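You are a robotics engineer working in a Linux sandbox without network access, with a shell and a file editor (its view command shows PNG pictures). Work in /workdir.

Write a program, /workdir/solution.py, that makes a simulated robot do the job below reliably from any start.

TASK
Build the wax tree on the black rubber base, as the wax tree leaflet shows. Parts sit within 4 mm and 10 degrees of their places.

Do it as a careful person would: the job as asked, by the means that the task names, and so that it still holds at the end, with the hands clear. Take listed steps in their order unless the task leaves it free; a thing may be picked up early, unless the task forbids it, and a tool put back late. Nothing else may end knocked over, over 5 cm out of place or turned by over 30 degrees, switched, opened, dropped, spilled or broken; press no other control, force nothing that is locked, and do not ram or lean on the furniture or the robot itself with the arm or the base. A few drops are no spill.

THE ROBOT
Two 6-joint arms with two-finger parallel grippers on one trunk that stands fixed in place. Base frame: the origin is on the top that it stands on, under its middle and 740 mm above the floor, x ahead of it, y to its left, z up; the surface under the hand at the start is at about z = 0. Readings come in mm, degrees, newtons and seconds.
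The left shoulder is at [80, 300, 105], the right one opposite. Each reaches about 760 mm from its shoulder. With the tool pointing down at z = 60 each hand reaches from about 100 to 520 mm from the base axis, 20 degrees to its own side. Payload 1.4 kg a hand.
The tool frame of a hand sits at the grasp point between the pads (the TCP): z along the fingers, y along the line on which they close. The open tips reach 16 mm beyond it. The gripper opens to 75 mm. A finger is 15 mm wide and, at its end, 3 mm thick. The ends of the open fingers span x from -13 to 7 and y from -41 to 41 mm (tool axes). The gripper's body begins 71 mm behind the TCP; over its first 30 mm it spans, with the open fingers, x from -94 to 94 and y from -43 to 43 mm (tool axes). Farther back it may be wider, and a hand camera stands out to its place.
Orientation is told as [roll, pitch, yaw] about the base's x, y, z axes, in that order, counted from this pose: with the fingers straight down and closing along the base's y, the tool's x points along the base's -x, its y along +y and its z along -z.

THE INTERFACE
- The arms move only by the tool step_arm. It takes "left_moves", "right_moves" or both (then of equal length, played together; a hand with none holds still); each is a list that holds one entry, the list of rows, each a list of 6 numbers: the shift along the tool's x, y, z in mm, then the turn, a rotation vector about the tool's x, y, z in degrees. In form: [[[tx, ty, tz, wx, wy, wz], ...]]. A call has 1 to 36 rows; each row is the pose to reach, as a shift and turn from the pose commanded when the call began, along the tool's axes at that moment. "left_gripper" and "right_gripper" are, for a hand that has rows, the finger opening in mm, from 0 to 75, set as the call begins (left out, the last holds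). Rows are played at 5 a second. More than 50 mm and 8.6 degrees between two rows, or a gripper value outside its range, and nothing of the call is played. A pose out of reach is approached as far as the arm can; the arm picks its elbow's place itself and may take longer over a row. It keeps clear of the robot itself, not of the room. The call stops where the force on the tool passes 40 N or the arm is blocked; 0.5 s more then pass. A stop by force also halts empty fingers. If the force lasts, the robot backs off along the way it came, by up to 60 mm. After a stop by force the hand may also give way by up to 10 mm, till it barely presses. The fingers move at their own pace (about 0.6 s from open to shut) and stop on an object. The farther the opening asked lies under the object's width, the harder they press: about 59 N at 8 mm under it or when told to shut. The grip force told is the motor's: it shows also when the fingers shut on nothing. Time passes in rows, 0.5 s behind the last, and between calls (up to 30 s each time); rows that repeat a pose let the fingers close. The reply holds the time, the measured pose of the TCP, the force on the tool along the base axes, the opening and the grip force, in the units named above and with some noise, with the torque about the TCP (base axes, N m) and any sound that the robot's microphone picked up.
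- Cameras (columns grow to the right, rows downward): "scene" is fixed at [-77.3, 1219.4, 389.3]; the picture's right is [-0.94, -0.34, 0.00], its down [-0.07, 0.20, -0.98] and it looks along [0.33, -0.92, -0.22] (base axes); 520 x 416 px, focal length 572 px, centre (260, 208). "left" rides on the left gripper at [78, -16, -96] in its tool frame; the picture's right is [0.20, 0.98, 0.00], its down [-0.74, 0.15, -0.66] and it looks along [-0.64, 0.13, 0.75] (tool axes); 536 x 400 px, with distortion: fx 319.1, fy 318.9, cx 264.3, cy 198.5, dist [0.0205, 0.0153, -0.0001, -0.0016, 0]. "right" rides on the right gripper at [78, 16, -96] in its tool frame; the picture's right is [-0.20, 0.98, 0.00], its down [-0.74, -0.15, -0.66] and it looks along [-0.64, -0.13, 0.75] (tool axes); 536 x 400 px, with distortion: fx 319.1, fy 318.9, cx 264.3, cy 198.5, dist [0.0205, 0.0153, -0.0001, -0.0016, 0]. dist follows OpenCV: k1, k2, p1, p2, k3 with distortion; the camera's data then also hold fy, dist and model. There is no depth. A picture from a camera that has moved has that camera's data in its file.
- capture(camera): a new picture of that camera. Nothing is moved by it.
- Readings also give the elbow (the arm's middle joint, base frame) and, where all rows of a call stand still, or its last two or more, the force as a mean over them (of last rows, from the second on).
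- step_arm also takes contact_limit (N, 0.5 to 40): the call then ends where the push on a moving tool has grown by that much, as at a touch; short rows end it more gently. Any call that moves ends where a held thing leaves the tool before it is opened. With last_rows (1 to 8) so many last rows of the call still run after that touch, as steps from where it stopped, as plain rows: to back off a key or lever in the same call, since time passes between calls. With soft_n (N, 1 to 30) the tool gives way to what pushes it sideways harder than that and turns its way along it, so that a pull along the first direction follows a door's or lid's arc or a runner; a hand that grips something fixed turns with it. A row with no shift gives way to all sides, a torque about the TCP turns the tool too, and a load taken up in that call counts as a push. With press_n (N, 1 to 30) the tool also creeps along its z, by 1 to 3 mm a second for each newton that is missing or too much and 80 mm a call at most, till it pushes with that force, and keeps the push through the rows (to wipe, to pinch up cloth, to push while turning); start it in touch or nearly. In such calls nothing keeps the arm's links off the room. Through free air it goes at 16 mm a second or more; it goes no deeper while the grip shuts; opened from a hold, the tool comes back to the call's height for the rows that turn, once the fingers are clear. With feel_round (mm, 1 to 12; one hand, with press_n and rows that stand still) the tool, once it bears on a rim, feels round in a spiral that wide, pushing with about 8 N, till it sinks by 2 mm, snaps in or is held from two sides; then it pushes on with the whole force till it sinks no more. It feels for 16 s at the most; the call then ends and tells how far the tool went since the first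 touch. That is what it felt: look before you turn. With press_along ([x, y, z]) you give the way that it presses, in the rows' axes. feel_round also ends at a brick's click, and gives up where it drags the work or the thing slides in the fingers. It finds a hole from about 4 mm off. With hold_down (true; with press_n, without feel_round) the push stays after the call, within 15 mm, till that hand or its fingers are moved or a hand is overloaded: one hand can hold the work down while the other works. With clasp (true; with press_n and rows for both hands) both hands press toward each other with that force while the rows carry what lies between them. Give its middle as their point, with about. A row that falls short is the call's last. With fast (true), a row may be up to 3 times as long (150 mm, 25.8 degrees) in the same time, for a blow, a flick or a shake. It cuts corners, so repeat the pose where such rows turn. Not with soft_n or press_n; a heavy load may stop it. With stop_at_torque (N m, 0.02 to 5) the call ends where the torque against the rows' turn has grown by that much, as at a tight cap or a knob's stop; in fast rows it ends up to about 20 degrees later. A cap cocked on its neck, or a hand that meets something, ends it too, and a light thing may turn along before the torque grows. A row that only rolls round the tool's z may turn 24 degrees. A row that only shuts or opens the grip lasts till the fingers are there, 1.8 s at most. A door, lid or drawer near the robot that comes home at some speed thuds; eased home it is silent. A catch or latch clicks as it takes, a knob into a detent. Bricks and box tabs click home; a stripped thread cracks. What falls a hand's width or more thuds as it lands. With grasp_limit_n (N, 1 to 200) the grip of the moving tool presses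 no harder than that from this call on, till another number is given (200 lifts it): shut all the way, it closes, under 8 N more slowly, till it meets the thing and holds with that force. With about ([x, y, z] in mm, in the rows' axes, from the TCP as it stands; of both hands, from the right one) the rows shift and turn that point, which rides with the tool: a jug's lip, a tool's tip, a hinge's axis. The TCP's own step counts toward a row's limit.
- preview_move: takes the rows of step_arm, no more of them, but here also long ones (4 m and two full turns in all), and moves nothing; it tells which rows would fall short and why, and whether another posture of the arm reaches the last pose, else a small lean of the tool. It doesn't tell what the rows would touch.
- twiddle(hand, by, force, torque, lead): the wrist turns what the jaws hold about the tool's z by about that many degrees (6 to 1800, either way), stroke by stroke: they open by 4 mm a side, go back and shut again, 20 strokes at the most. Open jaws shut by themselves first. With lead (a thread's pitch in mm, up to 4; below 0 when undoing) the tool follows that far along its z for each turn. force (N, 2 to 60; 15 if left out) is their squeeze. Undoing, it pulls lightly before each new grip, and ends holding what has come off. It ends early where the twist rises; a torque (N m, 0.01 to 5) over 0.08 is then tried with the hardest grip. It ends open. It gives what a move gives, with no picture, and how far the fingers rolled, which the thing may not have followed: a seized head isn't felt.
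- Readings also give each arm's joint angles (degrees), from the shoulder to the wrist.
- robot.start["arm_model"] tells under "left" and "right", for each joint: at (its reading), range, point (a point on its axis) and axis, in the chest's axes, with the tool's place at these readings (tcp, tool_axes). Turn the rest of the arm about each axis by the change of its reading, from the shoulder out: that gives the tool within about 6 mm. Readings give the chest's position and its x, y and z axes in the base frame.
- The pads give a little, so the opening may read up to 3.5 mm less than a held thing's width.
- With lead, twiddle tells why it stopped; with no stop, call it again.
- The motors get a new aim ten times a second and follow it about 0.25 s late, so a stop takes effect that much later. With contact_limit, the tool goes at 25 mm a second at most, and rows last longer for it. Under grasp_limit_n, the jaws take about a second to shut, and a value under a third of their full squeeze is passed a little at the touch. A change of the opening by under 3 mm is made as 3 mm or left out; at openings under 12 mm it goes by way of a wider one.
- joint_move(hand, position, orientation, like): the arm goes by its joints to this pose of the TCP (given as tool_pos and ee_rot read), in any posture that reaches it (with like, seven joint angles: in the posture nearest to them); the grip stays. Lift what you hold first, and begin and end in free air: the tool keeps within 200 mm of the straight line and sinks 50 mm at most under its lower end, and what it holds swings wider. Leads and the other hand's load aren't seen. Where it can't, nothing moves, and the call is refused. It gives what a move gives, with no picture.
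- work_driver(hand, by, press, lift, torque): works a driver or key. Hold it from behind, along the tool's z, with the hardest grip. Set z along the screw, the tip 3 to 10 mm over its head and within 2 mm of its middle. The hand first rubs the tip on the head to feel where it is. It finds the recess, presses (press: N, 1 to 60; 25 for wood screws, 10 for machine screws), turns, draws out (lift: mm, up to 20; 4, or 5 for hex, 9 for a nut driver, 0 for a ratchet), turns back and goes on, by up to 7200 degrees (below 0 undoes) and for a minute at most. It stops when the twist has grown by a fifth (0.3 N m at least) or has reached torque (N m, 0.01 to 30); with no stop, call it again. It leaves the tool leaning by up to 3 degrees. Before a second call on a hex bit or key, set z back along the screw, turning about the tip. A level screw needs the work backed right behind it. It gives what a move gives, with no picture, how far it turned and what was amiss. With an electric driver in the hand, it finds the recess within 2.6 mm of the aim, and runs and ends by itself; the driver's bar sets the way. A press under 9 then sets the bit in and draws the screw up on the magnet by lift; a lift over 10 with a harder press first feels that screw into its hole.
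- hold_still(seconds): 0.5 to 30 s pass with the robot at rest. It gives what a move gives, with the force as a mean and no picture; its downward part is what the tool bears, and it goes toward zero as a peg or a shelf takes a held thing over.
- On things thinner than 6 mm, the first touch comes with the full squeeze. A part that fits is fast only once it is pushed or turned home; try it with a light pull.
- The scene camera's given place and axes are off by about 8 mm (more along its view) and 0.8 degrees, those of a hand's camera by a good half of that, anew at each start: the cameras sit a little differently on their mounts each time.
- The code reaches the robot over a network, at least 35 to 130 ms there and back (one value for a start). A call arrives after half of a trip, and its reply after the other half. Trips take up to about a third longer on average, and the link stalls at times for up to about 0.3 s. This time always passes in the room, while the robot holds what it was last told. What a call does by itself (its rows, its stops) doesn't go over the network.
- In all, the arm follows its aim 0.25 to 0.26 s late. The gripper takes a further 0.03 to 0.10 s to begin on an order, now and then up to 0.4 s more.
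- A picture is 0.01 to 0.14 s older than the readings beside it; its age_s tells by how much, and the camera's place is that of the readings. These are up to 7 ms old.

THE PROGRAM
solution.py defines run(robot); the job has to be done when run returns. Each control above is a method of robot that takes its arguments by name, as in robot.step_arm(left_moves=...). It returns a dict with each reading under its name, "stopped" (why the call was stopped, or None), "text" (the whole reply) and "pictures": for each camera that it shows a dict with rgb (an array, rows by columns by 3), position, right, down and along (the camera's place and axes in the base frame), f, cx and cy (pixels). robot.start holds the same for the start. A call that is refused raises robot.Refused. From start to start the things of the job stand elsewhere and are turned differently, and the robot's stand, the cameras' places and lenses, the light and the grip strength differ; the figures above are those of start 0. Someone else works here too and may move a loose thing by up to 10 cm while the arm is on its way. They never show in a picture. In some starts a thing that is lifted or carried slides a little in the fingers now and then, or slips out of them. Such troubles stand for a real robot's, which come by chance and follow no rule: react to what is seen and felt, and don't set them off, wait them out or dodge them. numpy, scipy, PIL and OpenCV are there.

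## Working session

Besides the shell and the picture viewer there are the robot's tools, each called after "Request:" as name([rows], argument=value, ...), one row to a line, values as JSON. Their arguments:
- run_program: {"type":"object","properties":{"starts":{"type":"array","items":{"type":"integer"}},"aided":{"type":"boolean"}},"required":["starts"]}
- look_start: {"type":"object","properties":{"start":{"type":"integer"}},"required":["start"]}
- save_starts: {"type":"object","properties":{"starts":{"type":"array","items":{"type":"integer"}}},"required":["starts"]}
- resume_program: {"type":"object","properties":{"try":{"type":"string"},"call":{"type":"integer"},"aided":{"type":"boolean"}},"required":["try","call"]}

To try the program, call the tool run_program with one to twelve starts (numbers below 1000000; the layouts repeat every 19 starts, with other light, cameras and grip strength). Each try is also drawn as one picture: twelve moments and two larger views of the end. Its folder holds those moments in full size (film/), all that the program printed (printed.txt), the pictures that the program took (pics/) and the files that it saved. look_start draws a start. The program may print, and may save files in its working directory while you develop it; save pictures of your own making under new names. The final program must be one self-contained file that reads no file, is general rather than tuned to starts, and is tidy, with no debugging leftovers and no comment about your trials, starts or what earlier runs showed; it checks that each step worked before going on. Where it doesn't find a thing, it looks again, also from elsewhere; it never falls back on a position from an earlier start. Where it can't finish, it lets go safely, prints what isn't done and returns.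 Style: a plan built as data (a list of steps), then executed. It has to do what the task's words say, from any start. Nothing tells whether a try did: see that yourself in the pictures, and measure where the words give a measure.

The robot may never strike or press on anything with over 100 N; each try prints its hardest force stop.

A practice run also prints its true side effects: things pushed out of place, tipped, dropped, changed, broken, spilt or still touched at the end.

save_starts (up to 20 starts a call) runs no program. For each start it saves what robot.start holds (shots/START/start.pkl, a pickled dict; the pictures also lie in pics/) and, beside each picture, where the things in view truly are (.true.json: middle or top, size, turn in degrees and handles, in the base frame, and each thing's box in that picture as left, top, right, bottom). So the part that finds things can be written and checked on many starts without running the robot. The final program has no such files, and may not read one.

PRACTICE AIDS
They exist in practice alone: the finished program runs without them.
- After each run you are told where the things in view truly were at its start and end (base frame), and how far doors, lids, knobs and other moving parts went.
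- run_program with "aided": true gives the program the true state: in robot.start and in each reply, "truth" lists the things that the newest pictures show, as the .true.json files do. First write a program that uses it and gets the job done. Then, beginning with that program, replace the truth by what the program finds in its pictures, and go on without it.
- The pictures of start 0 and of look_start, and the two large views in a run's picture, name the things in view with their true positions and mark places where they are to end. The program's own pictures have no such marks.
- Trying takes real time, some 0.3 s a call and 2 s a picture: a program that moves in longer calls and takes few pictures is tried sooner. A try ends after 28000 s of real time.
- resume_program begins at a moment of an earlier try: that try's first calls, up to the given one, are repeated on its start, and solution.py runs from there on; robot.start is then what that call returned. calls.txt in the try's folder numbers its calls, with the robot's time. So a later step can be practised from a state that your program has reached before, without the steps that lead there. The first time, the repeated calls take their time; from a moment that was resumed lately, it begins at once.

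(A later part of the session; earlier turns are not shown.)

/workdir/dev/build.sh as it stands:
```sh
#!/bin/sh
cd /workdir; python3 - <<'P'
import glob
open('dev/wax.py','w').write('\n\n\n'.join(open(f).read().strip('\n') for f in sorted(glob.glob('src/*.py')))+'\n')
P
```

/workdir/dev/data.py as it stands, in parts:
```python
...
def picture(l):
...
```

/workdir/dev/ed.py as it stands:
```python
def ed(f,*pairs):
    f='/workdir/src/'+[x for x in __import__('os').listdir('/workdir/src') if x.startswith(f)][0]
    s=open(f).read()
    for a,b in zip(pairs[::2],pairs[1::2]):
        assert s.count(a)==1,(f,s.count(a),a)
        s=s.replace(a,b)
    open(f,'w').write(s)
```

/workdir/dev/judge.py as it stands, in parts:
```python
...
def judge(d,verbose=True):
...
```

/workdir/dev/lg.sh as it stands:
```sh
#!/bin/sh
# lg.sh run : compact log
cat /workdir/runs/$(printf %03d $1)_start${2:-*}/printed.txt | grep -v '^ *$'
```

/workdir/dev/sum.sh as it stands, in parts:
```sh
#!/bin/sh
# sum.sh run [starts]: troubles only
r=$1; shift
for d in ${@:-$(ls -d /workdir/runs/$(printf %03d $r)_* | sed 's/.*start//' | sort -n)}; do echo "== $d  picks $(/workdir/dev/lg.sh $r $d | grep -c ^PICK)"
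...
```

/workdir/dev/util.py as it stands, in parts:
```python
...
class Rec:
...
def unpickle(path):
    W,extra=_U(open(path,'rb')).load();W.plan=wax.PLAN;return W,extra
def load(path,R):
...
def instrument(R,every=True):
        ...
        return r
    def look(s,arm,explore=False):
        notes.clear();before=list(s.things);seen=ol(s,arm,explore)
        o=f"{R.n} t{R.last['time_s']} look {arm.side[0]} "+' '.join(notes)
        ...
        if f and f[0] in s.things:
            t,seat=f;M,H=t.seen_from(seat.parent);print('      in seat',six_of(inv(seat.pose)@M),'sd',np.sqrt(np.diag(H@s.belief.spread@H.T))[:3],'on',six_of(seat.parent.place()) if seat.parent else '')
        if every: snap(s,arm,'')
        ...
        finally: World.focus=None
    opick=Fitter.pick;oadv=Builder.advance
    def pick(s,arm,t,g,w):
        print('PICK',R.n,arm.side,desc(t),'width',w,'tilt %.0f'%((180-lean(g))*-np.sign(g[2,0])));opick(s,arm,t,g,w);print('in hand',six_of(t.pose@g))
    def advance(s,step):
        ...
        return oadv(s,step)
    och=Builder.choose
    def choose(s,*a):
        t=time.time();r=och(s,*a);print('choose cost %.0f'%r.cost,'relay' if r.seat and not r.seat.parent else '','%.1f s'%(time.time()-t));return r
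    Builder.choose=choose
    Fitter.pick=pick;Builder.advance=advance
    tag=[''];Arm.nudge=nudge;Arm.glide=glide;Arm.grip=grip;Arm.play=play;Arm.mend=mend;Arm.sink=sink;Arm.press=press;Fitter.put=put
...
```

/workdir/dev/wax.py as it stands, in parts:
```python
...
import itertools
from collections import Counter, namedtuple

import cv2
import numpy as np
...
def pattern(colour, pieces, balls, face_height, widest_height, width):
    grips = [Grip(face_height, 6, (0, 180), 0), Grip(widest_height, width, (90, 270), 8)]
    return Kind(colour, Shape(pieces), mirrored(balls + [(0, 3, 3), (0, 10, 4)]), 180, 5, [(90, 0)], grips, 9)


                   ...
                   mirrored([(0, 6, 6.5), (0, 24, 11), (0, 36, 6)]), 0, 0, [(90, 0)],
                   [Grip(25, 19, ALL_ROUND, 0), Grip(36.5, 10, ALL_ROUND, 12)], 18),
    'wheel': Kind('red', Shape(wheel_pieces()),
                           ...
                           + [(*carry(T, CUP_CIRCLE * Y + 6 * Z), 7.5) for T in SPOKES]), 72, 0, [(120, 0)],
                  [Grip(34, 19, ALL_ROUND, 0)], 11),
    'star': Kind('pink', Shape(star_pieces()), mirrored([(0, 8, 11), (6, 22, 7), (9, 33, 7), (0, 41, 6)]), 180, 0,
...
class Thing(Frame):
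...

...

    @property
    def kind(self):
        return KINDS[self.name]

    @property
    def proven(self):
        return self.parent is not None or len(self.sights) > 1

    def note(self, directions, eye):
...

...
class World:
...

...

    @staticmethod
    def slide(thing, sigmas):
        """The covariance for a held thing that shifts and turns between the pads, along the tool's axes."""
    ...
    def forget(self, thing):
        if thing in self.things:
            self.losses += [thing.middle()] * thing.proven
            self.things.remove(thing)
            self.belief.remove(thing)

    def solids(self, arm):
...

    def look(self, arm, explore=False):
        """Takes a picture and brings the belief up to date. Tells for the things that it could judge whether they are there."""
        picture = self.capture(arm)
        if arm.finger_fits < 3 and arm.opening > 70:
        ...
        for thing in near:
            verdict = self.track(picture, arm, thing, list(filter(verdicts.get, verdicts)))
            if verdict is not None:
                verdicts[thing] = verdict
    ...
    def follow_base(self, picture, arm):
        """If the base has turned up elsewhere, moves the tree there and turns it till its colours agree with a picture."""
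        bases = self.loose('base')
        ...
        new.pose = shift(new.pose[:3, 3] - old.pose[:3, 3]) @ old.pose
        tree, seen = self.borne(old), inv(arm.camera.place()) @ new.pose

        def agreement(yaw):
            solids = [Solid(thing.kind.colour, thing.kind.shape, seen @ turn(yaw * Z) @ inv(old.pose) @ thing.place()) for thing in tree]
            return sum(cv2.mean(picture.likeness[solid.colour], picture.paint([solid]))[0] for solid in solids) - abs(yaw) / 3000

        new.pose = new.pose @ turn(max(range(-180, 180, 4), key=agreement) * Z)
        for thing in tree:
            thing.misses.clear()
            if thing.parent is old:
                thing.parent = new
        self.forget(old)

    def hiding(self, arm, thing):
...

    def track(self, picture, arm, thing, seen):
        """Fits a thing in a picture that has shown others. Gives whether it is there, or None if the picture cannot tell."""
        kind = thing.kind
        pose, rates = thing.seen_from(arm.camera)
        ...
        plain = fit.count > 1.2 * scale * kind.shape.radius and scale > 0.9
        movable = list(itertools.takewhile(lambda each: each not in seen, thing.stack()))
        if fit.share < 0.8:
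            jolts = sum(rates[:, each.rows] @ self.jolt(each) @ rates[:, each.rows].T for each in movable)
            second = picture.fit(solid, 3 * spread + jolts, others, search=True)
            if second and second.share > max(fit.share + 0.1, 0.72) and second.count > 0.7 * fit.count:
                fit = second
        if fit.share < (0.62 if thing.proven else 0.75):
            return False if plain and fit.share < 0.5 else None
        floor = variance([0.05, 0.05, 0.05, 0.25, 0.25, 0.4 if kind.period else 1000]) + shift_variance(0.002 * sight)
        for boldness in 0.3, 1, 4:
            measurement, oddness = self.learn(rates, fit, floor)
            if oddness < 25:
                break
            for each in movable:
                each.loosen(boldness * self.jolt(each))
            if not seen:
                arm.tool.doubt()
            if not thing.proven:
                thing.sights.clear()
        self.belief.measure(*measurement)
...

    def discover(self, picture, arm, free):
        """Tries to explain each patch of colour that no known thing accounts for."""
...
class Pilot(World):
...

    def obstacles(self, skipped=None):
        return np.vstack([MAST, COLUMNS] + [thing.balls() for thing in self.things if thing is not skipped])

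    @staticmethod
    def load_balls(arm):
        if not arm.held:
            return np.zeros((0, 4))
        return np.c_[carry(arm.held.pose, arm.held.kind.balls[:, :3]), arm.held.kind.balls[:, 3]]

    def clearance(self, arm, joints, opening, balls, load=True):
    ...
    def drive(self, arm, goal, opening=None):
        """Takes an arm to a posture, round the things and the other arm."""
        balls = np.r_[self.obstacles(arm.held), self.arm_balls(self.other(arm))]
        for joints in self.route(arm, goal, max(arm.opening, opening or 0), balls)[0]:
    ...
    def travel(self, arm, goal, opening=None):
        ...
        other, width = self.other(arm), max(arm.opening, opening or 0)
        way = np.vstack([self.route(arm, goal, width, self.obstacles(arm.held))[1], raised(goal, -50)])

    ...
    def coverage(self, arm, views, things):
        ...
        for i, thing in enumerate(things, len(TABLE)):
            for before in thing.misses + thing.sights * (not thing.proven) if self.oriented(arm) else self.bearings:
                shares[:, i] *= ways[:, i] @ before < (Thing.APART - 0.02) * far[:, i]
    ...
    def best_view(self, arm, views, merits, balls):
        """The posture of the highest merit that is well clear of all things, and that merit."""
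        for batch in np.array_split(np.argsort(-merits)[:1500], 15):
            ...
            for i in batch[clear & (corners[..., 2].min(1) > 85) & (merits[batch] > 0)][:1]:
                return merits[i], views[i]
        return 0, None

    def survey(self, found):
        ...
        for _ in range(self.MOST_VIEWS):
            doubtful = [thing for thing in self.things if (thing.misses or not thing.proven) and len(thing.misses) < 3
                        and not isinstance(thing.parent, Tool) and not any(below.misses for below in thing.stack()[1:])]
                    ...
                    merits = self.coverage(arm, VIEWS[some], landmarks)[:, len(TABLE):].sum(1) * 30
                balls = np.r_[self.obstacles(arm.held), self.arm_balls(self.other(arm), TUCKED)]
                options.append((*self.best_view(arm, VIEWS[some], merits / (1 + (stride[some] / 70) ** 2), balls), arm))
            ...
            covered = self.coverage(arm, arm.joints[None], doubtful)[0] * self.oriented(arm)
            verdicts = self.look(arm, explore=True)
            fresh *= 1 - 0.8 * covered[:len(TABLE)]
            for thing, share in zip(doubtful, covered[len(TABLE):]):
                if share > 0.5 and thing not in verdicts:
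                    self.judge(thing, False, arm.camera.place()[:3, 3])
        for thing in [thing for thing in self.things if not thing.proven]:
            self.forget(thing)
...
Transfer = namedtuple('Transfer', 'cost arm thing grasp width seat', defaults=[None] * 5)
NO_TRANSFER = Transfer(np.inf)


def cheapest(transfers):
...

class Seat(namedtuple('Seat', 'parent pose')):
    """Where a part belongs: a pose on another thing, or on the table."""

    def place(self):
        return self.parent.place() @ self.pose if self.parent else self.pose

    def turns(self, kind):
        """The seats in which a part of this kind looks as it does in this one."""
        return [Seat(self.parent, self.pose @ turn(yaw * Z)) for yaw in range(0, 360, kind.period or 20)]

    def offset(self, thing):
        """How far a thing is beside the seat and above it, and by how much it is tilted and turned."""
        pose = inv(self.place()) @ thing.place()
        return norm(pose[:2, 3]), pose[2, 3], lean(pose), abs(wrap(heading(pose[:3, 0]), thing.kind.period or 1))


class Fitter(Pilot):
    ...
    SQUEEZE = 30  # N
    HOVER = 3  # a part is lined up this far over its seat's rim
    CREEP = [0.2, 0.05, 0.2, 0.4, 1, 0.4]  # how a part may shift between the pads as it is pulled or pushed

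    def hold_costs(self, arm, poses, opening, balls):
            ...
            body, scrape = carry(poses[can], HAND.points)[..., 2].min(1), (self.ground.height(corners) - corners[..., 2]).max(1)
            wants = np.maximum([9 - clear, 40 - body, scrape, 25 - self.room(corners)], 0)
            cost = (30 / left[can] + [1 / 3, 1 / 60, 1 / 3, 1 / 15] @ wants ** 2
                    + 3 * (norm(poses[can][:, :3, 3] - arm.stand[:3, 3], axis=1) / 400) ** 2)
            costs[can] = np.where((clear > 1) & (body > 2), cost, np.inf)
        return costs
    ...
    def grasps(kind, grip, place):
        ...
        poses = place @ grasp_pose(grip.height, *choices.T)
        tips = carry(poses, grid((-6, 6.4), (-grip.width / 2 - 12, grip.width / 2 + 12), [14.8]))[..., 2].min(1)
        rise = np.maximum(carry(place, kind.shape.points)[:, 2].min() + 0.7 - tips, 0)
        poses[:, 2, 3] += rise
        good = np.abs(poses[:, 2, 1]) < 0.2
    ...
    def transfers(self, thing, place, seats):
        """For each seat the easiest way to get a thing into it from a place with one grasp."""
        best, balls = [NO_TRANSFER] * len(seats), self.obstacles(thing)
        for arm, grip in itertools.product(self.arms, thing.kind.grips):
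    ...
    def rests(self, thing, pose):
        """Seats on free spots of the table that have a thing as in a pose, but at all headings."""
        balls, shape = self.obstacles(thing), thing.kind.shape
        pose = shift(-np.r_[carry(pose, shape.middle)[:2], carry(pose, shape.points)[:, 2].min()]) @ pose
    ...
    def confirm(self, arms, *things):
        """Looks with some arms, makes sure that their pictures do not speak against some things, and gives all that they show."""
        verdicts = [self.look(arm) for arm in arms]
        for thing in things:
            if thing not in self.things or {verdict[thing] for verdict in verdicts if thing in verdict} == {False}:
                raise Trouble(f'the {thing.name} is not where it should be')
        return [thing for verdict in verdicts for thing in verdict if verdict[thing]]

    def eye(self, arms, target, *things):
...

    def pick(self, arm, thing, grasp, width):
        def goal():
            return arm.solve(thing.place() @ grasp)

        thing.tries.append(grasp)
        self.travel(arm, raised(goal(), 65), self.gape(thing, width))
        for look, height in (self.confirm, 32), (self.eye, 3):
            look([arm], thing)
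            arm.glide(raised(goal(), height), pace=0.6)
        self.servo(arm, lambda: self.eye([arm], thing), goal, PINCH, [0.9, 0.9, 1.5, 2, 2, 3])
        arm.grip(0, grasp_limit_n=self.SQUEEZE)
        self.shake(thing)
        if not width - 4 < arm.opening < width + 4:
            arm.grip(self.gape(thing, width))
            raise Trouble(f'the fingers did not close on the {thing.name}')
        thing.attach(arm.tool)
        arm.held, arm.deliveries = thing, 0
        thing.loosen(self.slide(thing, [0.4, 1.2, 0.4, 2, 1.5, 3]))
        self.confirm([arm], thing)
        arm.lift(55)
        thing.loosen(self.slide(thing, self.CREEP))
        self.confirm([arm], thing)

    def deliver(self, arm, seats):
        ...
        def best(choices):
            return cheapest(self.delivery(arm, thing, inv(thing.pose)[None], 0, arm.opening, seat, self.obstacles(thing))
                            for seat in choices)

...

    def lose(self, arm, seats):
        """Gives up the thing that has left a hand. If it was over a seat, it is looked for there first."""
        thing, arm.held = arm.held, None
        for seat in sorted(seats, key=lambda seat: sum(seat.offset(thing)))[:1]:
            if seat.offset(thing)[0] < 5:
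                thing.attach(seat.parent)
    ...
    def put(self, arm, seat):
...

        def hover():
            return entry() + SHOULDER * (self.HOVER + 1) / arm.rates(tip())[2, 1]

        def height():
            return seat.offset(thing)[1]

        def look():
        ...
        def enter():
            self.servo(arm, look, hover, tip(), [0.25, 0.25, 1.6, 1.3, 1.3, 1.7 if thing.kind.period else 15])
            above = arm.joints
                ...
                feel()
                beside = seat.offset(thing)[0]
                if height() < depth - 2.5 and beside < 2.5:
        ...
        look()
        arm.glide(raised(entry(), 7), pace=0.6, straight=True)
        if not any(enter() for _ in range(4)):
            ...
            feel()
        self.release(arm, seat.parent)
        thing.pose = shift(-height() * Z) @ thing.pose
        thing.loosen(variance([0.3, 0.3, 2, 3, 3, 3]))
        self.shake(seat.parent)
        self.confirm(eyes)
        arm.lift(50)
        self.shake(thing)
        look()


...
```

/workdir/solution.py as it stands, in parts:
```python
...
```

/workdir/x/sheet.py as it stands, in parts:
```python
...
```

```bash
cd /workdir; rm -rf src_021; cp -r src src_021; cd dev; cat > e22.py <<'E'
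from ed import ed
ed('a_','from collections import Counter, namedtuple\n','from collections import Counter, namedtuple\nfrom contextlib import suppress\n')
ed('b_',"180, 5, [(90, 0)], grips, 9)","180, 5, [(90, 0), (71, 90)], grips, 9)",
"Grip(36.5, 10, ALL_ROUND, 12)","Grip(32, 19, ALL_ROUND, 8)",
"[Grip(34, 19, ALL_ROUND, 0)], 11)","[Grip(34, 19, ALL_ROUND, 0), Grip(44, 19, ALL_ROUND, 5)], 11)")
ed('g_',
'''    @staticmethod
    def slide(thing, sigmas):''','''    def load(self, arm):
        return [thing for thing in self.things if arm.held in thing.stack()]

    @staticmethod
    def slide(thing, sigmas):''',
'''        if thing in self.things:
            self.losses += [thing.middle()] * thing.proven
            self.things.remove(thing)
            self.belief.remove(thing)
''','''        for each in [each for each in self.things if thing in each.stack()]:
            self.losses += [each.middle()] * each.proven
            self.things.remove(each)
            self.belief.remove(each)
''',
'''    def look(self, arm, explore=False):
        """Takes a picture and brings the belief up to date. Tells for the things that it could judge whether they are there."""
''','''    def look(self, arm, explore=False, steady=()):
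        """Takes a picture and brings the belief up to date; the steady things have just been seen by the other camera.
        Tells for the things that it could judge whether they are there."""
''',
'''            verdict = self.track(picture, arm, thing, list(filter(verdicts.get, verdicts)))
''','''            movable = list(itertools.takewhile(lambda each: each not in steady and not verdicts.get(each), thing.stack()))
            verdict = self.track(picture, arm, thing, movable, any(verdicts.values()))
''',
'''    def track(self, picture, arm, thing, seen):
        """Fits a thing in a picture that has shown others. Gives whether it is there, or None if the picture cannot tell."""
''','''    def track(self, picture, arm, thing, movable, anchored):
        """Fits a thing that may have moved with some of its stack. Gives whether it is there, or None if the picture
        cannot tell. Unless the picture is anchored by other things, the arm may be off as well."""
''',
'''        movable = list(itertools.takewhile(lambda each: each not in seen, thing.stack()))
        if fit.share < 0.8:
            jolts = sum(rates[:, each.rows] @ self.jolt(each) @ rates[:, each.rows].T for each in movable)
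            second = picture.fit(solid, 3 * spread + jolts, others, search=True)
            if second and second.share > max(fit.share + 0.1, 0.72) and second.count > 0.7 * fit.count:
                fit = second
''','''        if fit.share < 0.8:
            wide = 3 * spread + sum(rates[:, each.rows] @ self.jolt(each) @ rates[:, each.rows].T for each in movable)
            second = picture.fit(solid, wide, others, search=True)
            if second and second.share > max(0.5 + fit.share / 2, 0.78) and second.count > 0.7 * fit.count:
                fit = second
            elif fit.share < 0.62 and plain and movable and self.respin(picture, thing, solid, wide, others):
                return self.track(picture, arm, thing, [], anchored)
''',
'''            if oddness < 25:
                break
            for each in movable:
                each.loosen(boldness * self.jolt(each))
            if not seen:
''','''            if oddness < 25:
                break
            if anchored and not movable:
                return None
            for each in movable:
                each.loosen(boldness * self.jolt(each))
            if not anchored:
''',
'''    def discover(self, picture, arm, free):''','''    def respin(self, picture, thing, solid, spread, others):
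        """Tries whether a part on the tree has spun in its seat, and if so turns it."""
        stride = thing.kind.period // 6 * isinstance(thing.parent, Thing)
        spin = variance([0, 0, 0, 3, 3, stride / 2])
        fits = [picture.fit(solid._replace(pose=solid.pose @ turn(k * stride * Z)), spread + spin, others, search=True)
                for k in range(-2, 4) if stride]
        best = max((fit for fit in fits if fit and fit.share > 0.85), key=lambda fit: fit.count * fit.share ** 4, default=None)
        if best:
            thing.pose = thing.pose @ inv(solid.pose) @ best.pose
            thing.loosen(spread + spin)
        return bool(best)

    def discover(self, picture, arm, free):''')
ed('h_',
'''    def obstacles(self, skipped=None):
        return np.vstack([MAST, COLUMNS] + [thing.balls() for thing in self.things if thing is not skipped])

    @staticmethod
    def load_balls(arm):
        if not arm.held:
            return np.zeros((0, 4))
        return np.c_[carry(arm.held.pose, arm.held.kind.balls[:, :3]), arm.held.kind.balls[:, 3]]
''','''    def obstacles(self, skipped=()):
        return np.vstack([MAST, COLUMNS] + [thing.balls() for thing in self.things if thing not in skipped])

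    def load_balls(self, arm):
        balls = np.vstack([np.zeros((0, 4))] + [thing.balls() for thing in self.load(arm)])
        return np.c_[carry(inv(arm.tool.place()), balls[:, :3]), balls[:, 3]]
''',
"balls = np.r_[self.obstacles(arm.held), self.arm_balls(self.other(arm))]","balls = np.r_[self.obstacles(self.load(arm)), self.arm_balls(self.other(arm))]",
"width, self.obstacles(arm.held))[1]","width, self.obstacles(self.load(arm)))[1]",
"np.r_[self.obstacles(arm.held), self.arm_balls(self.other(arm), TUCKED)]","np.r_[self.obstacles(self.load(arm)), self.arm_balls(self.other(arm), TUCKED)]",
'''        """The posture of the highest merit that is well clear of all things, and that merit."""''',
'''        """The posture of the highest merit that is well clear of all things and has a way to it, and that merit."""''',
'''                return merits[i], views[i]
''','''                with suppress(Trouble):
                    self.route(arm, views[i], 75, balls)
                    return merits[i], views[i]
''')
E
python3 e22.py; sh build.sh
```

```text
(no output)
```

```bash
cd /workdir/dev; cat > e22b.py <<'E'
from ed import ed
ed('g_','''            thing.pose = thing.pose @ inv(solid.pose) @ best.pose
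            thing.loosen(spread + spin)
''','''            thing.pose = thing.pose @ turn(six_of(inv(solid.pose) @ best.pose)[3:])
            thing.loosen(spin + self.jolt(thing))
''',
'''        """If the base has turned up elsewhere, moves the tree there and turns it till its colours agree with a picture."""''',
'''        """If the base has turned up elsewhere, moves the tree there."""''',
'''        tree, seen = self.borne(old), inv(arm.camera.place()) @ new.pose

        def agreement(yaw):
            solids = [Solid(thing.kind.colour, thing.kind.shape, seen @ turn(yaw * Z) @ inv(old.pose) @ thing.place()) for thing in tree]
            return sum(cv2.mean(picture.likeness[solid.colour], picture.paint([solid]))[0] for solid in solids) - abs(yaw) / 3000

        new.pose = new.pose @ turn(max(range(-180, 180, 4), key=agreement) * Z)
        for thing in tree:
            thing.misses.clear()
            if thing.parent is old:
                thing.parent = new
        self.forget(old)
''','''        for thing in sorted(self.borne(old), key=lambda thing: len(thing.stack())):
            thing.misses, thing.tries = [Z], []
            thing.loosen(self.jolt(thing) if thing.kind.foot else variance([0, 0, 0, 0, 0, 4]))
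            if thing.parent is old:
                thing.parent = new
            elif not thing.kind.foot:
                self.turn_tier(picture, arm, thing)
        self.forget(old)

    def turn_tier(self, picture, arm, wheel):
        """Turns a wheel with its patterns till their colours agree with a picture."""
        tier = [wheel] + [thing for thing in self.things if thing.parent is wheel and thing.kind.foot]

        def agreement(yaw):
            pose = inv(arm.camera.place()) @ wheel.place() @ turn(yaw * Z) @ inv(wheel.place())
            solids = [Solid(thing.kind.colour, thing.kind.shape, pose @ thing.place()) for thing in tier]
            return sum(cv2.mean(picture.likeness[solid.colour], picture.paint([solid]))[0] for solid in solids) - abs(yaw) / 3000

        wheel.pose = wheel.pose @ turn(max(range(-180, 180, 4), key=agreement) * Z)
''')
E
python3 e22b.py; sh build.sh
```

```text
(no output)
```

```bash
cd /workdir/dev; cat > e22c.py <<'E'
from ed import ed
ed('g_','''            thing.misses, thing.tries = [Z], []
''','''            thing.sights, thing.misses, thing.tries = [], [], []
''')
ed('d_','''    @property
    def proven(self):
        return self.parent is not None or len(self.sights) > 1
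''','''    @property
    def checked(self):
        return len(self.sights) > 1

    @property
    def proven(self):
        return self.parent is not None or self.checked
''')
ed('h_','thing.misses + thing.sights * (not thing.proven) if','thing.misses + thing.sights * (not thing.checked) if',
'if (thing.misses or not thing.proven) and len','if (thing.misses or not thing.checked) and len',
'''                    self.judge(thing, False, arm.camera.place()[:3, 3])
        for thing in [thing''','''                    self.judge(thing, thing.proven and not thing.misses, arm.camera.place()[:3, 3])
        for thing in [thing''')
ed('i_',
'''NO_TRANSFER = Transfer(np.inf)
''','''NO_TRANSFER = Transfer(np.inf)
Offset = namedtuple('Offset', 'beside height tilt twist')
''',
'''class Seat(namedtuple('Seat', 'parent pose')):
    """Where a part belongs: a pose on another thing, or on the table."""

    def place(self):
        return self.parent.place() @ self.pose if self.parent else self.pose

    def turns(self, kind):
        """The seats in which a part of this kind looks as it does in this one."""
        return [Seat(self.parent, self.pose @ turn(yaw * Z)) for yaw in range(0, 360, kind.period or 20)]

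    def offset(self, thing):
        """How far a thing is beside the seat and above it, and by how much it is tilted and turned."""
        pose = inv(self.place()) @ thing.place()
        return norm(pose[:2, 3]), pose[2, 3], lean(pose), abs(wrap(heading(pose[:3, 0]), thing.kind.period or 1))
''','''class Seat(namedtuple('Seat', 'parent pose play datum', defaults=[180, None])):
    """Where a part belongs: a pose on another thing or on the table, and the twist that it may have there.
    With a datum, the pose counts as if the parent were in line with that thing."""

    def place(self):
        below = self.parent.place() if self.parent else np.eye(4)
        twist = Seat(None, below).offset(self.datum).twist if self.datum else 0
        return below @ turn(twist * Z) @ self.pose

    def turns(self, kind):
        """The seats in which a part of this kind looks as it does in this one."""
        return [self._replace(pose=self.pose @ turn(yaw * Z)) for yaw in range(0, 360, kind.period or 20)]

    def offset(self, thing):
        pose = inv(self.place()) @ thing.place()
        return Offset(norm(pose[:2, 3]), pose[2, 3], lean(pose), wrap(heading(pose[:3, 0]), thing.kind.period or 1))

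    def distance(self, thing):
        return norm(self.offset(thing))

    def holds(self, thing):
        """Whether a thing sits within 4 mm and 10 degrees, as far as the eye can tell."""
        beside, height, tilt, twist = self.offset(thing)
        return np.hypot(beside, height) < 4 and np.hypot(tilt, twist) < 11
''',
'''    HOVER = 3  # a part is lined up this far over its seat's rim
''','''    FLAT = 8  # a part that is gripped across less than this lies flat between the pads
''',
'''                    + 3 * (norm(poses[can][:, :3, 3] - arm.stand[:3, 3], axis=1) / 400) ** 2)
''','''                    + 3 * (norm(poses[can][:, :3, 3] - arm.stand[:3, 3], axis=1) / 400) ** 4)
''',
'''scrape, 25 - self.room(corners)], 0)
            cost = (30 / left[can] + [1 / 3, 1 / 60, 1 / 3, 1 / 15] @ wants ** 2''',
'''scrape, 25 - self.room(corners), 80 - joints[can][:, 2]], 0)
            cost = (30 / left[can] + [1 / 3, 1 / 60, 1 / 3, 1 / 15, 1 / 150] @ wants ** 2''',
'''        tips = carry(poses, grid((-6, 6.4), (-grip.width / 2 - 12, grip.width / 2 + 12), [14.8]))[..., 2].min(1)
        rise = np.maximum(carry(place, kind.shape.points)[:, 2].min() + 0.7 - tips, 0)
''','''        tips = carry(poses, grid((-7, 7), (-grip.width / 2 - 12, grip.width / 2 + 12), [15.3]))[..., 2].min(1)
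        heights = carry(place, kind.shape.points)[:, 2]
        rise = np.maximum(heights.min() + min(0.13 * np.ptp(heights), 3) - tips, 0)
''',
"[NO_TRANSFER] * len(seats), self.obstacles(thing)","[NO_TRANSFER] * len(seats), self.obstacles([thing])",
"balls, shape = self.obstacles(thing), thing.kind.shape","balls, shape = self.obstacles([thing] + self.borne(thing)), thing.kind.shape",
'''        verdicts = [self.look(arm) for arm in arms]
        for thing in things:
            if thing not in self.things or {verdict[thing] for verdict in verdicts if thing in verdict} == {False}:
                raise Trouble(f'the {thing.name} is not where it should be')
        return [thing for verdict in verdicts for thing in verdict if verdict[thing]]
''','''        judged, seen = [], []
        for arm in arms:
            verdicts = self.look(arm, steady=seen)
            judged += verdicts
            seen += filter(verdicts.get, verdicts)
        for thing in things:
            if thing not in seen and (thing in judged or thing not in self.things):
                raise Trouble(f'the {thing.name} is not where it should be')
        return seen
''',
'''    def pick(self, arm, thing, grasp, width):
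        def goal():
            return arm.solve(thing.place() @ grasp)

        thing.tries.append(grasp)
        self.travel(arm, raised(goal(), 65), self.gape(thing, width))
        for look, height in (self.confirm, 32), (self.eye, 3):
            look([arm], thing)
            arm.glide(raised(goal(), height), pace=0.6)
        self.servo(arm, lambda: self.eye([arm], thing), goal, PINCH, [0.9, 0.9, 1.5, 2, 2, 3])
        arm.grip(0, grasp_limit_n=self.SQUEEZE)
        self.shake(thing)
        if not width - 4 < arm.opening < width + 4:
            arm.grip(self.gape(thing, width))
            raise Trouble(f'the fingers did not close on the {thing.name}')
        thing.attach(arm.tool)
        arm.held, arm.deliveries = thing, 0
        thing.loosen(self.slide(thing, [0.4, 1.2, 0.4, 2, 1.5, 3]))
        self.confirm([arm], thing)
        arm.lift(55)
        thing.loosen(self.slide(thing, self.CREEP))
        self.confirm([arm], thing)
''','''    def seize(self, arm, thing, grasp, width, twist=0):
        """Shuts a hand on a thing. With a twist, the hand is turned against the thing, for the pads to bring it round."""
        def goal(yaw=0):
            return arm.solve(thing.place() @ turn(yaw * Z) @ grasp)

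        thing.tries.append(grasp)
        self.travel(arm, raised(goal(), 65), self.gape(thing, width))
        for look, height in (self.confirm, 32), (self.eye, 3):
            look([arm], thing)
            arm.glide(raised(goal(), height), pace=0.6)
        self.servo(arm, lambda: self.confirm([arm], thing), lambda: goal(twist), PINCH, [0.9, 0.9, 1.5, 2, 2, 2 if twist else 3])
        arm.grip(0, grasp_limit_n=self.SQUEEZE)
        self.shake(thing)
        if not width - 4 < arm.opening < width + 4:
            arm.grip(self.gape(thing, width))
            raise Trouble(f'the fingers did not close on the {thing.name}')
        thing.pose = thing.pose @ turn(twist * Z)
        thing.attach(arm.tool)
        arm.held, arm.deliveries = thing, 0
        thing.loosen(self.slide(thing, [0.4, 1.2, 0.4, 2, 1.5, 3]))
        self.confirm([arm], thing)

    def pick(self, arm, thing, grasp, width):
        self.seize(arm, thing, grasp, width)
        arm.lift(55)
        thing.loosen(self.slide(thing, self.CREEP))
        self.confirm([arm], thing)

    def straighten(self, arm, thing, grasp, width, seat):
        """Turns a part in its seat till it is in line."""
        self.seize(arm, thing, grasp, width, -seat.offset(thing).twist * (width < self.FLAT))
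        place = shift(Z) @ thing.place() @ turn(-seat.offset(thing).twist * Z)
        with suppress(Trouble):
            self.servo(arm, lambda: self.look(arm), lambda: arm.solve(place @ inv(thing.pose)), thing.pose[:3, 3],
                       [0.7, 0.7, 2, 2, 2, seat.play / 2 - 0.6])
        self.leave([arm], seat)
''',
"seat, self.obstacles(thing))\n","seat, self.obstacles(self.load(arm)))\n",
'''    def lose(self, arm, seats):''','''    def leave(self, arms, seat):
        """Lets go of the part that the first arm holds in a seat, clears it, and sees how it sits."""
        thing = arms[0].held
        self.release(arms[0], seat.parent)
        thing.pose = shift(-seat.offset(thing).height * Z) @ thing.pose
        thing.loosen(variance([0.3, 0.3, 2, 3, 3, 3]))
        self.shake(seat.parent)
        self.confirm(arms)
        arms[0].lift(50)
        self.shake(thing)
        self.eye(arms, seat.parent, thing)

    def lose(self, arm, seats):''',
'''key=lambda seat: sum(seat.offset(thing)))[:1]:
            if seat.offset(thing)[0] < 5:''','''key=lambda seat: seat.distance(thing))[:1]:
            if seat.offset(thing).beside < 5:''',
'''        def hover():
            return entry() + SHOULDER * (self.HOVER + 1) / arm.rates(tip())[2, 1]

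        def height():
            return seat.offset(thing)[1]
''','''        def gap():
            """How far over the rim the part is lined up; the longer the arm's lever, the more its nudges stray."""
            return max(arm.rates(tip())[2, 1] ** 2 / 12, 3)

        def hover(extra=0):
            return entry() + SHOULDER * (1 + gap() + extra) / arm.rates(tip())[2, 1]

        def height():
            return seat.offset(thing).height
''',
"[0.25, 0.25, 1.6, 1.3, 1.3, 1.7 if thing.kind.period else 15]","[0.25, 0.25, gap() / 2, 1.3, 1.3, 0.3 + seat.play / 4]",
"beside = seat.offset(thing)[0]","beside = seat.offset(thing).beside",
"arm.glide(raised(entry(), 7), pace=0.6, straight=True)","arm.glide(hover(gap()), pace=0.6, straight=True)",
'''        self.release(arm, seat.parent)
        thing.pose = shift(-height() * Z) @ thing.pose
        thing.loosen(variance([0.3, 0.3, 2, 3, 3, 3]))
        self.shake(seat.parent)
        self.confirm(eyes)
        arm.lift(50)
        self.shake(thing)
        look()
''','''        self.leave(eyes, seat)
''')
E
python3 e22c.py; cat > ../src/j_plan.py <<'E'
# ---------------------------------------------------------------- the job

Step = namedtuple('Step', 'title part count level seats play')
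Step.__doc__ = """Sets some parts of one kind. The seats are poses on the part of the trunk at that level, where the base is
at 0. A part that is twisted by more than the play gets straightened."""

CUPS = [spoke @ shift([0, CUP_CIRCLE, 3.4]) for spoke in SPOKES]
PLAN = [
    Step('set the sprue button into the base', 'button', 1, 0, [shift(8.1 * Z)], 60),
    Step('set the first wheel on the button', 'wheel', 1, 1, [shift(30 * Z) @ turn(yaw * Z) for yaw in range(0, 72, 6)], 8),
    Step('set the rings into the first wheel', 'ring', 5, 2, CUPS, 6.3),
    Step('set the second wheel on the first', 'wheel', 1, 2, [shift(46 * Z)], 2.5),
    Step('set the crescents into the second wheel', 'crescent', 5, 3, CUPS, 6.3),
    Step('set the third wheel on the second', 'wheel', 1, 3, [shift(46 * Z)], 2.5),
    Step('set the drops into the third wheel', 'drop', 5, 4, CUPS, 6.8),
    Step('set the star on top', 'star', 1, 4, [shift(46 * Z) @ spoke for spoke in SPOKES], 6),
]


class Builder(Fitter):
    """Works through a plan, and sets right what goes wrong on the way."""

    AWKWARD = 90  # a transfer that costs more may be better made by way of the table
    SPARE_TRIES = 25

    def __init__(self, robot, plan):
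        super().__init__(robot)
        self.plan = plan

    def trunk(self):
        """The base and the parts that are stacked on its axis, from below."""
        bases = sorted(self.loose('base'), key=lambda base: (len(self.borne(base)), len(base.sights)))[-1:]
        parts = [thing for base in bases for thing in self.borne(base) if not thing.kind.foot]
        return bases + sorted(parts, key=lambda thing: len(thing.stack()))

    def seats(self, step):
        """A step's seats. All along the trunk they are in line with the first wheel."""
        trunk = self.trunk()
        return [Seat(parent, pose, step.play, trunk[2] if step.count == 1 and step.level > 2 else None)
                for parent in trunk[step.level:][:1] for pose in step.seats]

    def cover(self, step):
        """The parts of the trunk that lie over a step's parts."""
        return self.trunk()[step.level + 1 + (step.count == 1):]

    def sitting(self, step):
        """The parts that a step has set so far, with their seats."""
        seats = self.seats(step)
        return {thing: min(seats, key=lambda seat: seat.distance(thing))
                for thing in self.things if seats and thing.parent is seats[0].parent and thing.name == step.part}

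    def free(self, step):
        taken = self.sitting(step).values()
        return [seat for seat in self.seats(step) if len(taken) < step.count and not any(seat.pose is each.pose for each in taken)]

    def holds(self, step):
        return sum(seat.holds(thing) for thing, seat in self.sitting(step).items()) == step.count

    def askew(self, step):
        """The parts of a step that are to be set right. Small faults are worth two tries, and no taking apart."""
        def faulty(beside, height, _, twist):
            return max(beside, height) > 2.5 or abs(twist) > step.play

        return [thing for thing, seat in self.sitting(step).items()
                if not seat.holds(thing) or faulty(*seat.offset(thing)) and len(thing.tries) < 3 and not self.cover(step)]

    def supply(self, step):
        """The parts off the tree that may serve in a step. A wheel that bears patterns belongs to their tier."""
        patterns = [each.part for each in self.plan if each.level == step.level + 1]
        things = [thing for thing in self.things if thing.name == step.part and thing.proven and not thing.stack()[1:]]
        return ([thing for thing in things if any(each.name in patterns for each in self.borne(thing))]
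                or [thing for thing in things if not self.borne(thing)])

    def missing(self, steps):
        """What has yet to be found for some steps."""
        wanted = Counter(['base'] + [step.part for step in steps for _ in range(step.count)])
        return wanted - Counter(thing.name for thing in self.things if thing.proven and (thing.parent or not thing.misses))

    def outlook(self, step, seat):
        """How awkward the patterns of the later steps will be if this step's part goes into a seat."""
        cost = 0
        for later in self.plan:
            if later.count > 1 and self.loose(later.part):
                parts = sorted(self.loose(later.part), key=lambda thing: thing.pose[0, 3])
                thing, tier = parts[len(parts) // 2], seat.pose @ shift(46 * (later.level - step.level - 1) * Z)
                transfers = self.transfers(thing, thing.pose, [Seat(seat.parent, tier @ pose) for pose in later.seats])
                cost += sum(min(transfer.cost, 60) ** 2 / 30 for transfer in transfers)
        return cost

    def choose(self, step, things, seats):
        """The next transfer: the easiest where there is a choice, and the hardest first where all have to be made."""
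        table = [self.transfers(thing, thing.place(), seats) for thing in things]
        by_seat, by_thing = ([best for best in map(cheapest, rows) if best.cost < self.AWKWARD] for rows in (zip(*table), table))
        if not by_seat:
            return cheapest(sum(table, []) + [self.relay(thing, seats) for thing in things])
        if step.count > 1:
            return max(by_seat + by_thing, key=lambda transfer: transfer.cost)
        return min(by_seat, key=lambda transfer: transfer.cost + (len(by_seat) > 1 and self.outlook(step, transfer.seat)))

    def next_transfer(self, step):
        """Takes off what covers a step's seats, or else brings a part, or else sets one right."""
        for top in self.cover(step)[-1:]:
            return cheapest(self.transfers(top, top.place(), self.rests(top, np.eye(4))))
        if len(self.sitting(step)) < step.count:
            return self.choose(step, self.supply(step), self.free(step))
        return cheapest(self.transfers(thing, thing.place(), [self.sitting(step)[thing]])[0] for thing in self.askew(step))

    def places_for(self, thing, steps):
        return [seat for step in steps if thing in self.supply(step) and not self.cover(step) for seat in self.free(step)]

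    def advance(self, steps):
        """Makes the next move that some steps need. Tells whether they need none."""
        due = [step for step in steps if not self.holds(step)][:1]
        for arm in self.arms:
            if arm.held:
                self.deliver(arm, self.places_for(arm.held, due))
                return False
        for step in due or steps[::-1]:
            cost, arm, thing, grasp, width, seat = self.next_transfer(step) if due or self.askew(step) else NO_TRANSFER
            if cost < (np.inf if due else self.AWKWARD):
                if thing.parent and thing.parent is seat.parent and max(seat.offset(thing)[:2]) < 2.5:
                    self.straighten(arm, thing, grasp, width, seat)
                else:
                    self.pick(arm, thing, grasp, width)
                    self.deliver(arm, [seat])
                return False
        for step in due:
            raise Trouble(f'no way is seen to {step.title}')
        return True

    def recover(self):
        """Gets the hands clear after a mishap, and feels whether they still hold anything."""
        for arm in self.arms:
            if arm.held:
                arm.grip(0)
                arm.held.loosen(self.jolt(arm.held))
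                if arm.opening < 2:
                    self.lose(arm, self.places_for(arm.held, self.plan))
            balls = self.obstacles(self.load(arm))
            if self.clearance(arm, arm.joints[None], arm.opening, balls)[0] < 15 or arm.tool.place()[2, 3] < 70:
                arm.lift(45)
            self.look(arm, explore=True)

    def persist(self, action, tries):
        """Repeats an action till it succeeds, and recovers from its troubles. Tells whether it did."""
        troubled = False
        for _ in range(tries):
            try:
                if troubled:
                    troubled = False
                    self.recover()
                if action():
                    return True
            except (Trouble, self.robot.Refused) as trouble:
                print(f'Trying again: {trouble}.')
                troubled = True
        return False

    def take_stock(self):
        self.survey(lambda: self.loose('leaflet') and not self.missing(self.plan))
        return not self.missing(self.plan)

    def do(self, steps):
        """Does the last of some steps, and sees to it that the earlier ones still hold."""
        def attempt():
            self.survey(lambda: not self.missing(steps))
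            return self.advance(steps)

        return self.persist(attempt, steps[-1].count + self.SPARE_TRIES)

    def withdraw(self):
        """Puts down what a hand still holds, and folds the arms."""
        for arm in self.arms:
            if arm.held:
                self.deliver(arm, [])
            self.travel(arm, TUCKED)
        return True

    def build(self):
        """Gives the steps that are not done."""
        for arm in self.arms:
            arm.settle()
            self.look(arm, explore=True)
        self.persist(self.take_stock, 3)
        for count in range(1, len(self.plan) + 1):
            if not self.do(self.plan[:count]):
                break
        self.persist(self.withdraw, 4)
        return [step for step in self.plan if not self.holds(step)]


def run(robot):
    undone = Builder(robot, PLAN).build()
    for step in undone:
        print(f'Not done: {step.title}.')
    if not undone:
        print('The wax tree stands as the leaflet shows it.')
E
sh build.sh
```

```text
(no output)
```

```bash
cd /workdir/dev; cat > e22d.py <<'E'
from ed import ed
ed('g_','''thing.sights, thing.misses, thing.tries = [], [], []''','thing.sights, thing.misses = [], []')
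ed('h_','''            for thing, share in zip(doubtful, covered[len(TABLE):]):
                if share > 0.5 and thing not in verdicts:
                    self.judge(thing, thing.proven and not thing.misses, arm.camera.place()[:3, 3])
''','''            for thing in itertools.compress(doubtful, covered[len(TABLE):] > 0.5):
                if thing.parent:  # it may be hidden by the rest of the tree
                    thing.note(thing.misses or thing.sights, eye)
                elif thing not in verdicts:
                    self.judge(thing, False, eye)
''',
"            verdicts = self.look(arm, explore=True)\n","            verdicts, eye = self.look(arm, explore=True), arm.camera.place()[:3, 3]\n")
ed('i_','''    def place(self):
        below''','''    @property
    def fineness(self):
        """The twist to aim for."""
        return 0.3 + self.play / 4

    def place(self):
        below''',"seat.play / 2 - 0.6","seat.fineness","1.3, 1.3, 0.3 + seat.play / 4]","1.3, 1.3, seat.fineness]")
ed('j_',"        self.plan = plan\n","        self.plan, self.touch_ups = plan, Counter()\n",
"len(thing.tries) < 3 and not","self.touch_ups[thing] < 2 and not",
'''                if thing.parent and thing.parent is seat.parent and max(seat.offset(thing)[:2]) < 2.5:
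''','''                beside, height, _, twist = seat.offset(thing)
                self.touch_ups[thing] += not due
                if seat.parent and max(beside, abs(height)) < 2.5 and abs(twist) > step.play:
''')
s=open('util.py').read()
s=s.replace("def look(s,arm,explore=False):","def look(s,arm,explore=False,steady=()):").replace("seen=ol(s,arm,explore)","seen=ol(s,arm,explore,steady)")
s=s.replace("opick=Fitter.pick;","opick=Fitter.seize;").replace("def pick(s,arm,t,g,w):","def pick(s,arm,t,g,w,*a):").replace("opick(s,arm,t,g,w)","opick(s,arm,t,g,w,*a)").replace("Fitter.pick=pick;","Fitter.seize=pick;")
s=s.replace("six_of(inv(seat.pose)@M),'sd'","six_of(inv(seat.place())@t.place()),'sd'")
s=s.replace("    och=Builder.choose\n","""    ost=Fitter.straighten
    def straighten(s,arm,t,g,w,seat):
        print('STRAIGHTEN',R.n,t.name,np.array(seat.offset(t)))
        World.focus=(t,min(seat.turns(t.kind),key=lambda x:norm(x.place()-t.place())))
        try: ost(s,arm,t,g,w,seat)
        finally: World.focus=None;print('STRAIGHTENED',R.n,t.name,np.array(seat.offset(t)))
    Fitter.straighten=straighten
    ors=World.respin
    def respin(s,p,t,*a):
        q=t.pose;r=ors(s,p,t,*a)
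        if r: print('RESPIN',R.n,t.name,six_of(inv(q)@t.pose)[3:])
        return r
    World.respin=respin
    och=Builder.choose
""")
s=s.replace("W.plan=wax.PLAN;return W,extra","W.plan=wax.PLAN;W.__dict__.setdefault('touch_ups',Counter());W.__dict__.pop('trunk',0);return W,extra")
open('util.py','w').write(s)
E
python3 e22d.py; sh build.sh; sed -i 's/\^Trying|/^Trying|^STRAIGHT|^RESPIN|/' sum.sh; python3 -m pyflakes wax.py 2>&1 | head; ls /workdir/runs/021_start10/ | grep ck_ | sort -t_ -k2 -n | tr '\n' ' '; echo; ls /workdir/runs/021_start15/ | grep ck_ | sort -t_ -k2 -n | tr '\n' ' '; echo; ls /workdir/runs/020_start12/ | grep ck_ | sort -t_ -k2 -n | tr '\n' ' '; ls /workdir/dev/*.py /workdir/*.py
```

```text
python3.13: No module named pyflakes
ck_39.pkl ck_86.pkl ck_132.pkl ck_167.pkl ck_218.pkl ck_270.pkl ck_311.pkl ck_358.pkl ck_402.pkl ck_440.pkl ck_469.pkl ck_516.pkl ck_553.pkl ck_596.pkl ck_638.pkl ck_702.pkl ck_742.pkl ck_783.pkl ck_842.pkl ck_885.pkl ck_896.pkl ck_967.pkl ck_983.pkl ck_998.pkl ck_1007.pkl ck_1101.pkl ck_1169.pkl 
ck_80.pkl ck_137.pkl ck_185.pkl ck_222.pkl ck_265.pkl ck_311.pkl ck_356.pkl ck_401.pkl ck_444.pkl ck_484.pkl ck_536.pkl ck_570.pkl ck_618.pkl ck_657.pkl ck_706.pkl ck_757.pkl ck_819.pkl ck_890.pkl ck_932.pkl ck_973.pkl ck_1011.pkl ck_1050.pkl 
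ck_50.pkl ck_95.pkl ck_143.pkl ck_187.pkl ck_231.pkl ck_269.pkl ck_314.pkl ck_347.pkl ck_389.pkl ck_430.pkl ck_468.pkl ck_512.pkl ck_555.pkl ck_603.pkl ck_731.pkl ck_780.pkl ck_824.pkl ck_862.pkl ck_907.pkl ck_957.pkl ck_998.pkl ck_1045.pkl /workdir/dev/cmp.py
/workdir/dev/cov.py
/workdir/dev/data.py
/workdir/dev/e1.py
/workdir/dev/e22.py
/workdir/dev/e22b.py
/workdir/dev/e22c.py
/workdir/dev/e22d.py
/workdir/dev/ed.py
/workdir/dev/ev.py
/workdir/dev/ih.py
/workdir/dev/judge.py
/workdir/dev/lfind.py
/workdir/dev/lfit.py
/workdir/dev/mv.py
/workdir/dev/nz.py
/workdir/dev/rel.py
/workdir/dev/sh.py
/workdir/dev/sv.py
/workdir/dev/t.py
/workdir/dev/t1.py
/workdir/dev/t2.py
/workdir/dev/t3.py
/workdir/dev/t4.py
/workdir/dev/t5.py
/workdir/dev/tip.py
/workdir/dev/tr.py
/workdir/dev/util.py
/workdir/dev/vis.py
/workdir/dev/wax.py
/workdir/solution.py
```

```bash
cd /workdir; cat > dev/devsol.py <<'E'
import sys; sys.path.insert(0,'/workdir/dev')
from util import *
import traceback
def go(W,first,last=8):
    for count in range(first,last+1):
        if not W.do(W.plan[:count]): break
    W.persist(W.withdraw,4)
    print('Not done',[s.title for s in W.plan if not W.holds(s)])
def run(robot):
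    R=Rec(robot);instrument(R)
    try:
        if robot.start['time_s']>0: exec(open('/workdir/dev/resume.py').read(),dict(globals(),R=R))
        else: exec(open('/workdir/dev/fresh.py').read(),dict(globals(),R=R))
    except Exception: traceback.print_exc(file=sys.stdout)
    print('\n'*60+' '*3000)
E
cp dev/devsol.py solution.py; echo 'wax.run(R)' > dev/fresh.py
cat > dev/resume.py <<'E'
W,_=load('/workdir/runs/021_start10/ck_1101.pkl',R)
go(W,7)
E
sh dev/lg.sh 21 10 | grep -A1 'CHECKPOINT 1101' | cut -c1-400
```

```text
CHECKPOINT 1101
TREE wh(45.9 l1 y-8) dr(3.0 l5 y-4) wh(45.7 l2 y-0) dr(3.3 l5 y5) dr(2.5 l5 y-3) dr(2.9 l0 y4) dr(2.9 l7 y0) cr(2.9 l1 y4) cr(2.8 l5 y3) ri(3.3 l7 y-1) cr(3.1 l6 y-4) ri(3.1 l0 y2) ri(3.1 l1 y-3) cr(3.3 l7 y1) ri(3.0 l0 y-0) cr(3.3 l7 y1) ri(3.1 l0 y1) wh(29.6 l2 y-5) bu(8.5 l1 y-3)
CHECKPOINT 1101
TREE wh(45.9 l1 y-8) dr(3.0 l5 y-4) wh(45.7 l2 y-0) dr(3.3 l5 y5) dr(2.5 l5 y-3) dr(2.9 l0 y4) dr(2.9 l7 y0) cr(2.9 l1 y4) cr(2.8 l5 y3) ri(3.3 l7 y-1) cr(3.1 l6 y-4) ri(3.1 l0 y2) ri(3.1 l1 y-3) cr(3.3 l7 y1) ri(3.0 l0 y-0) cr(3.3 l7 y1) ri(3.1 l0 y1) wh(29.6 l2 y-5) bu(8.5 l1 y-3)
```

Request:
resume_program(try="021_start10", call=1101, aided=true)

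```text
start 10: the program ran to its end; ended at 2099 s after 648 calls; force stops 0; side effects: none; picture: runs/022_start10/film.png
truly, at the start (base frame, mm): rubber sprue base middle [424.0, -14.0, 13.0], turned 165.0 degrees; wax sprue button middle [128.0, -64.0, 21.0], turned -172.0 degrees; wax runner wheel middle [215.0, 311.0, 29.0], turned 51.0 degrees; wax ring pattern middle [256.0, -217.0, 24.0], turned -87.0 degrees; wax ring pattern middle [302.0, -215.0, 24.0], turned -87.0 degrees; wax ring pattern middle [348.0, -213.0, 24.0], turned -87.0 degrees; wax ring pattern middle [394.0, -211.0, 24.0], turned -87.0 degrees; wax ring pattern middle [440.0, -208.0, 24.0], turned -87.0 degrees; wax runner wheel middle [176.0, 154.0, 29.0], turned -105.0 degrees; wax crescent pattern middle [254.0, -167.0, 20.0], turned -87.0 degrees; wax crescent pattern middle [300.0, -165.0, 20.0], turned -87.0 degrees; wax crescent pattern middle [346.0, -163.0, 20.0], turned -87.0 degrees; wax crescent pattern middle [391.0, -161.0, 20.0], turned -87.0 degrees; wax crescent pattern middle [437.0, -159.0, 20.0], turned -87.0 degrees; wax runner wheel middle [304.0, 30.0, 29.0], turned 98.0 degrees; wax drop pattern middle [286.0, 183.0, 24.0], turned -100.0 degrees
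truly, at the end (base frame, mm): rubber sprue base middle [424.0, -14.0, 13.0], turned 165.0 degrees; wax sprue button middle [424.0, -13.0, 28.0], turned 65.0 degrees; wax runner wheel middle [426.0, -16.0, 158.0], turned 31.0 degrees; wax ring pattern middle [455.0, -5.0, 60.0], turned -71.0 degrees; wax ring pattern middle [405.0, -35.0, 60.0], turned 136.0 degrees; wax ring pattern middle [395.0, -3.0, 60.0], turned -116.0 degrees; wax runner wheel middle [423.0, -16.0, 66.0], turned -40.0 degrees; wax crescent pattern middle [428.0, 18.0, 102.0], turned -5.0 degrees; wax crescent pattern middle [396.0, -1.0, 102.0], turned 64.0 degrees; wax crescent pattern middle [405.0, -37.0, 102.0], turned -41.0 degrees; wax crescent pattern middle [441.0, -40.0, 102.0], turned 31.0 degrees; wax runner wheel middle [422.0, -12.0, 112.0], turned -113.0 degrees; wax drop pattern middle [406.0, -37.0, 151.0], turned 143.0 degrees; wax drop pattern middle [427.0, 20.0, 151.0], turned 126.0 degrees; wax drop pattern middle [395.0, 1.0, 151.0], turned 69.0 degrees; wax drop pattern middle [439.0, -40.0, 151.0], turned -153.0 degrees
```

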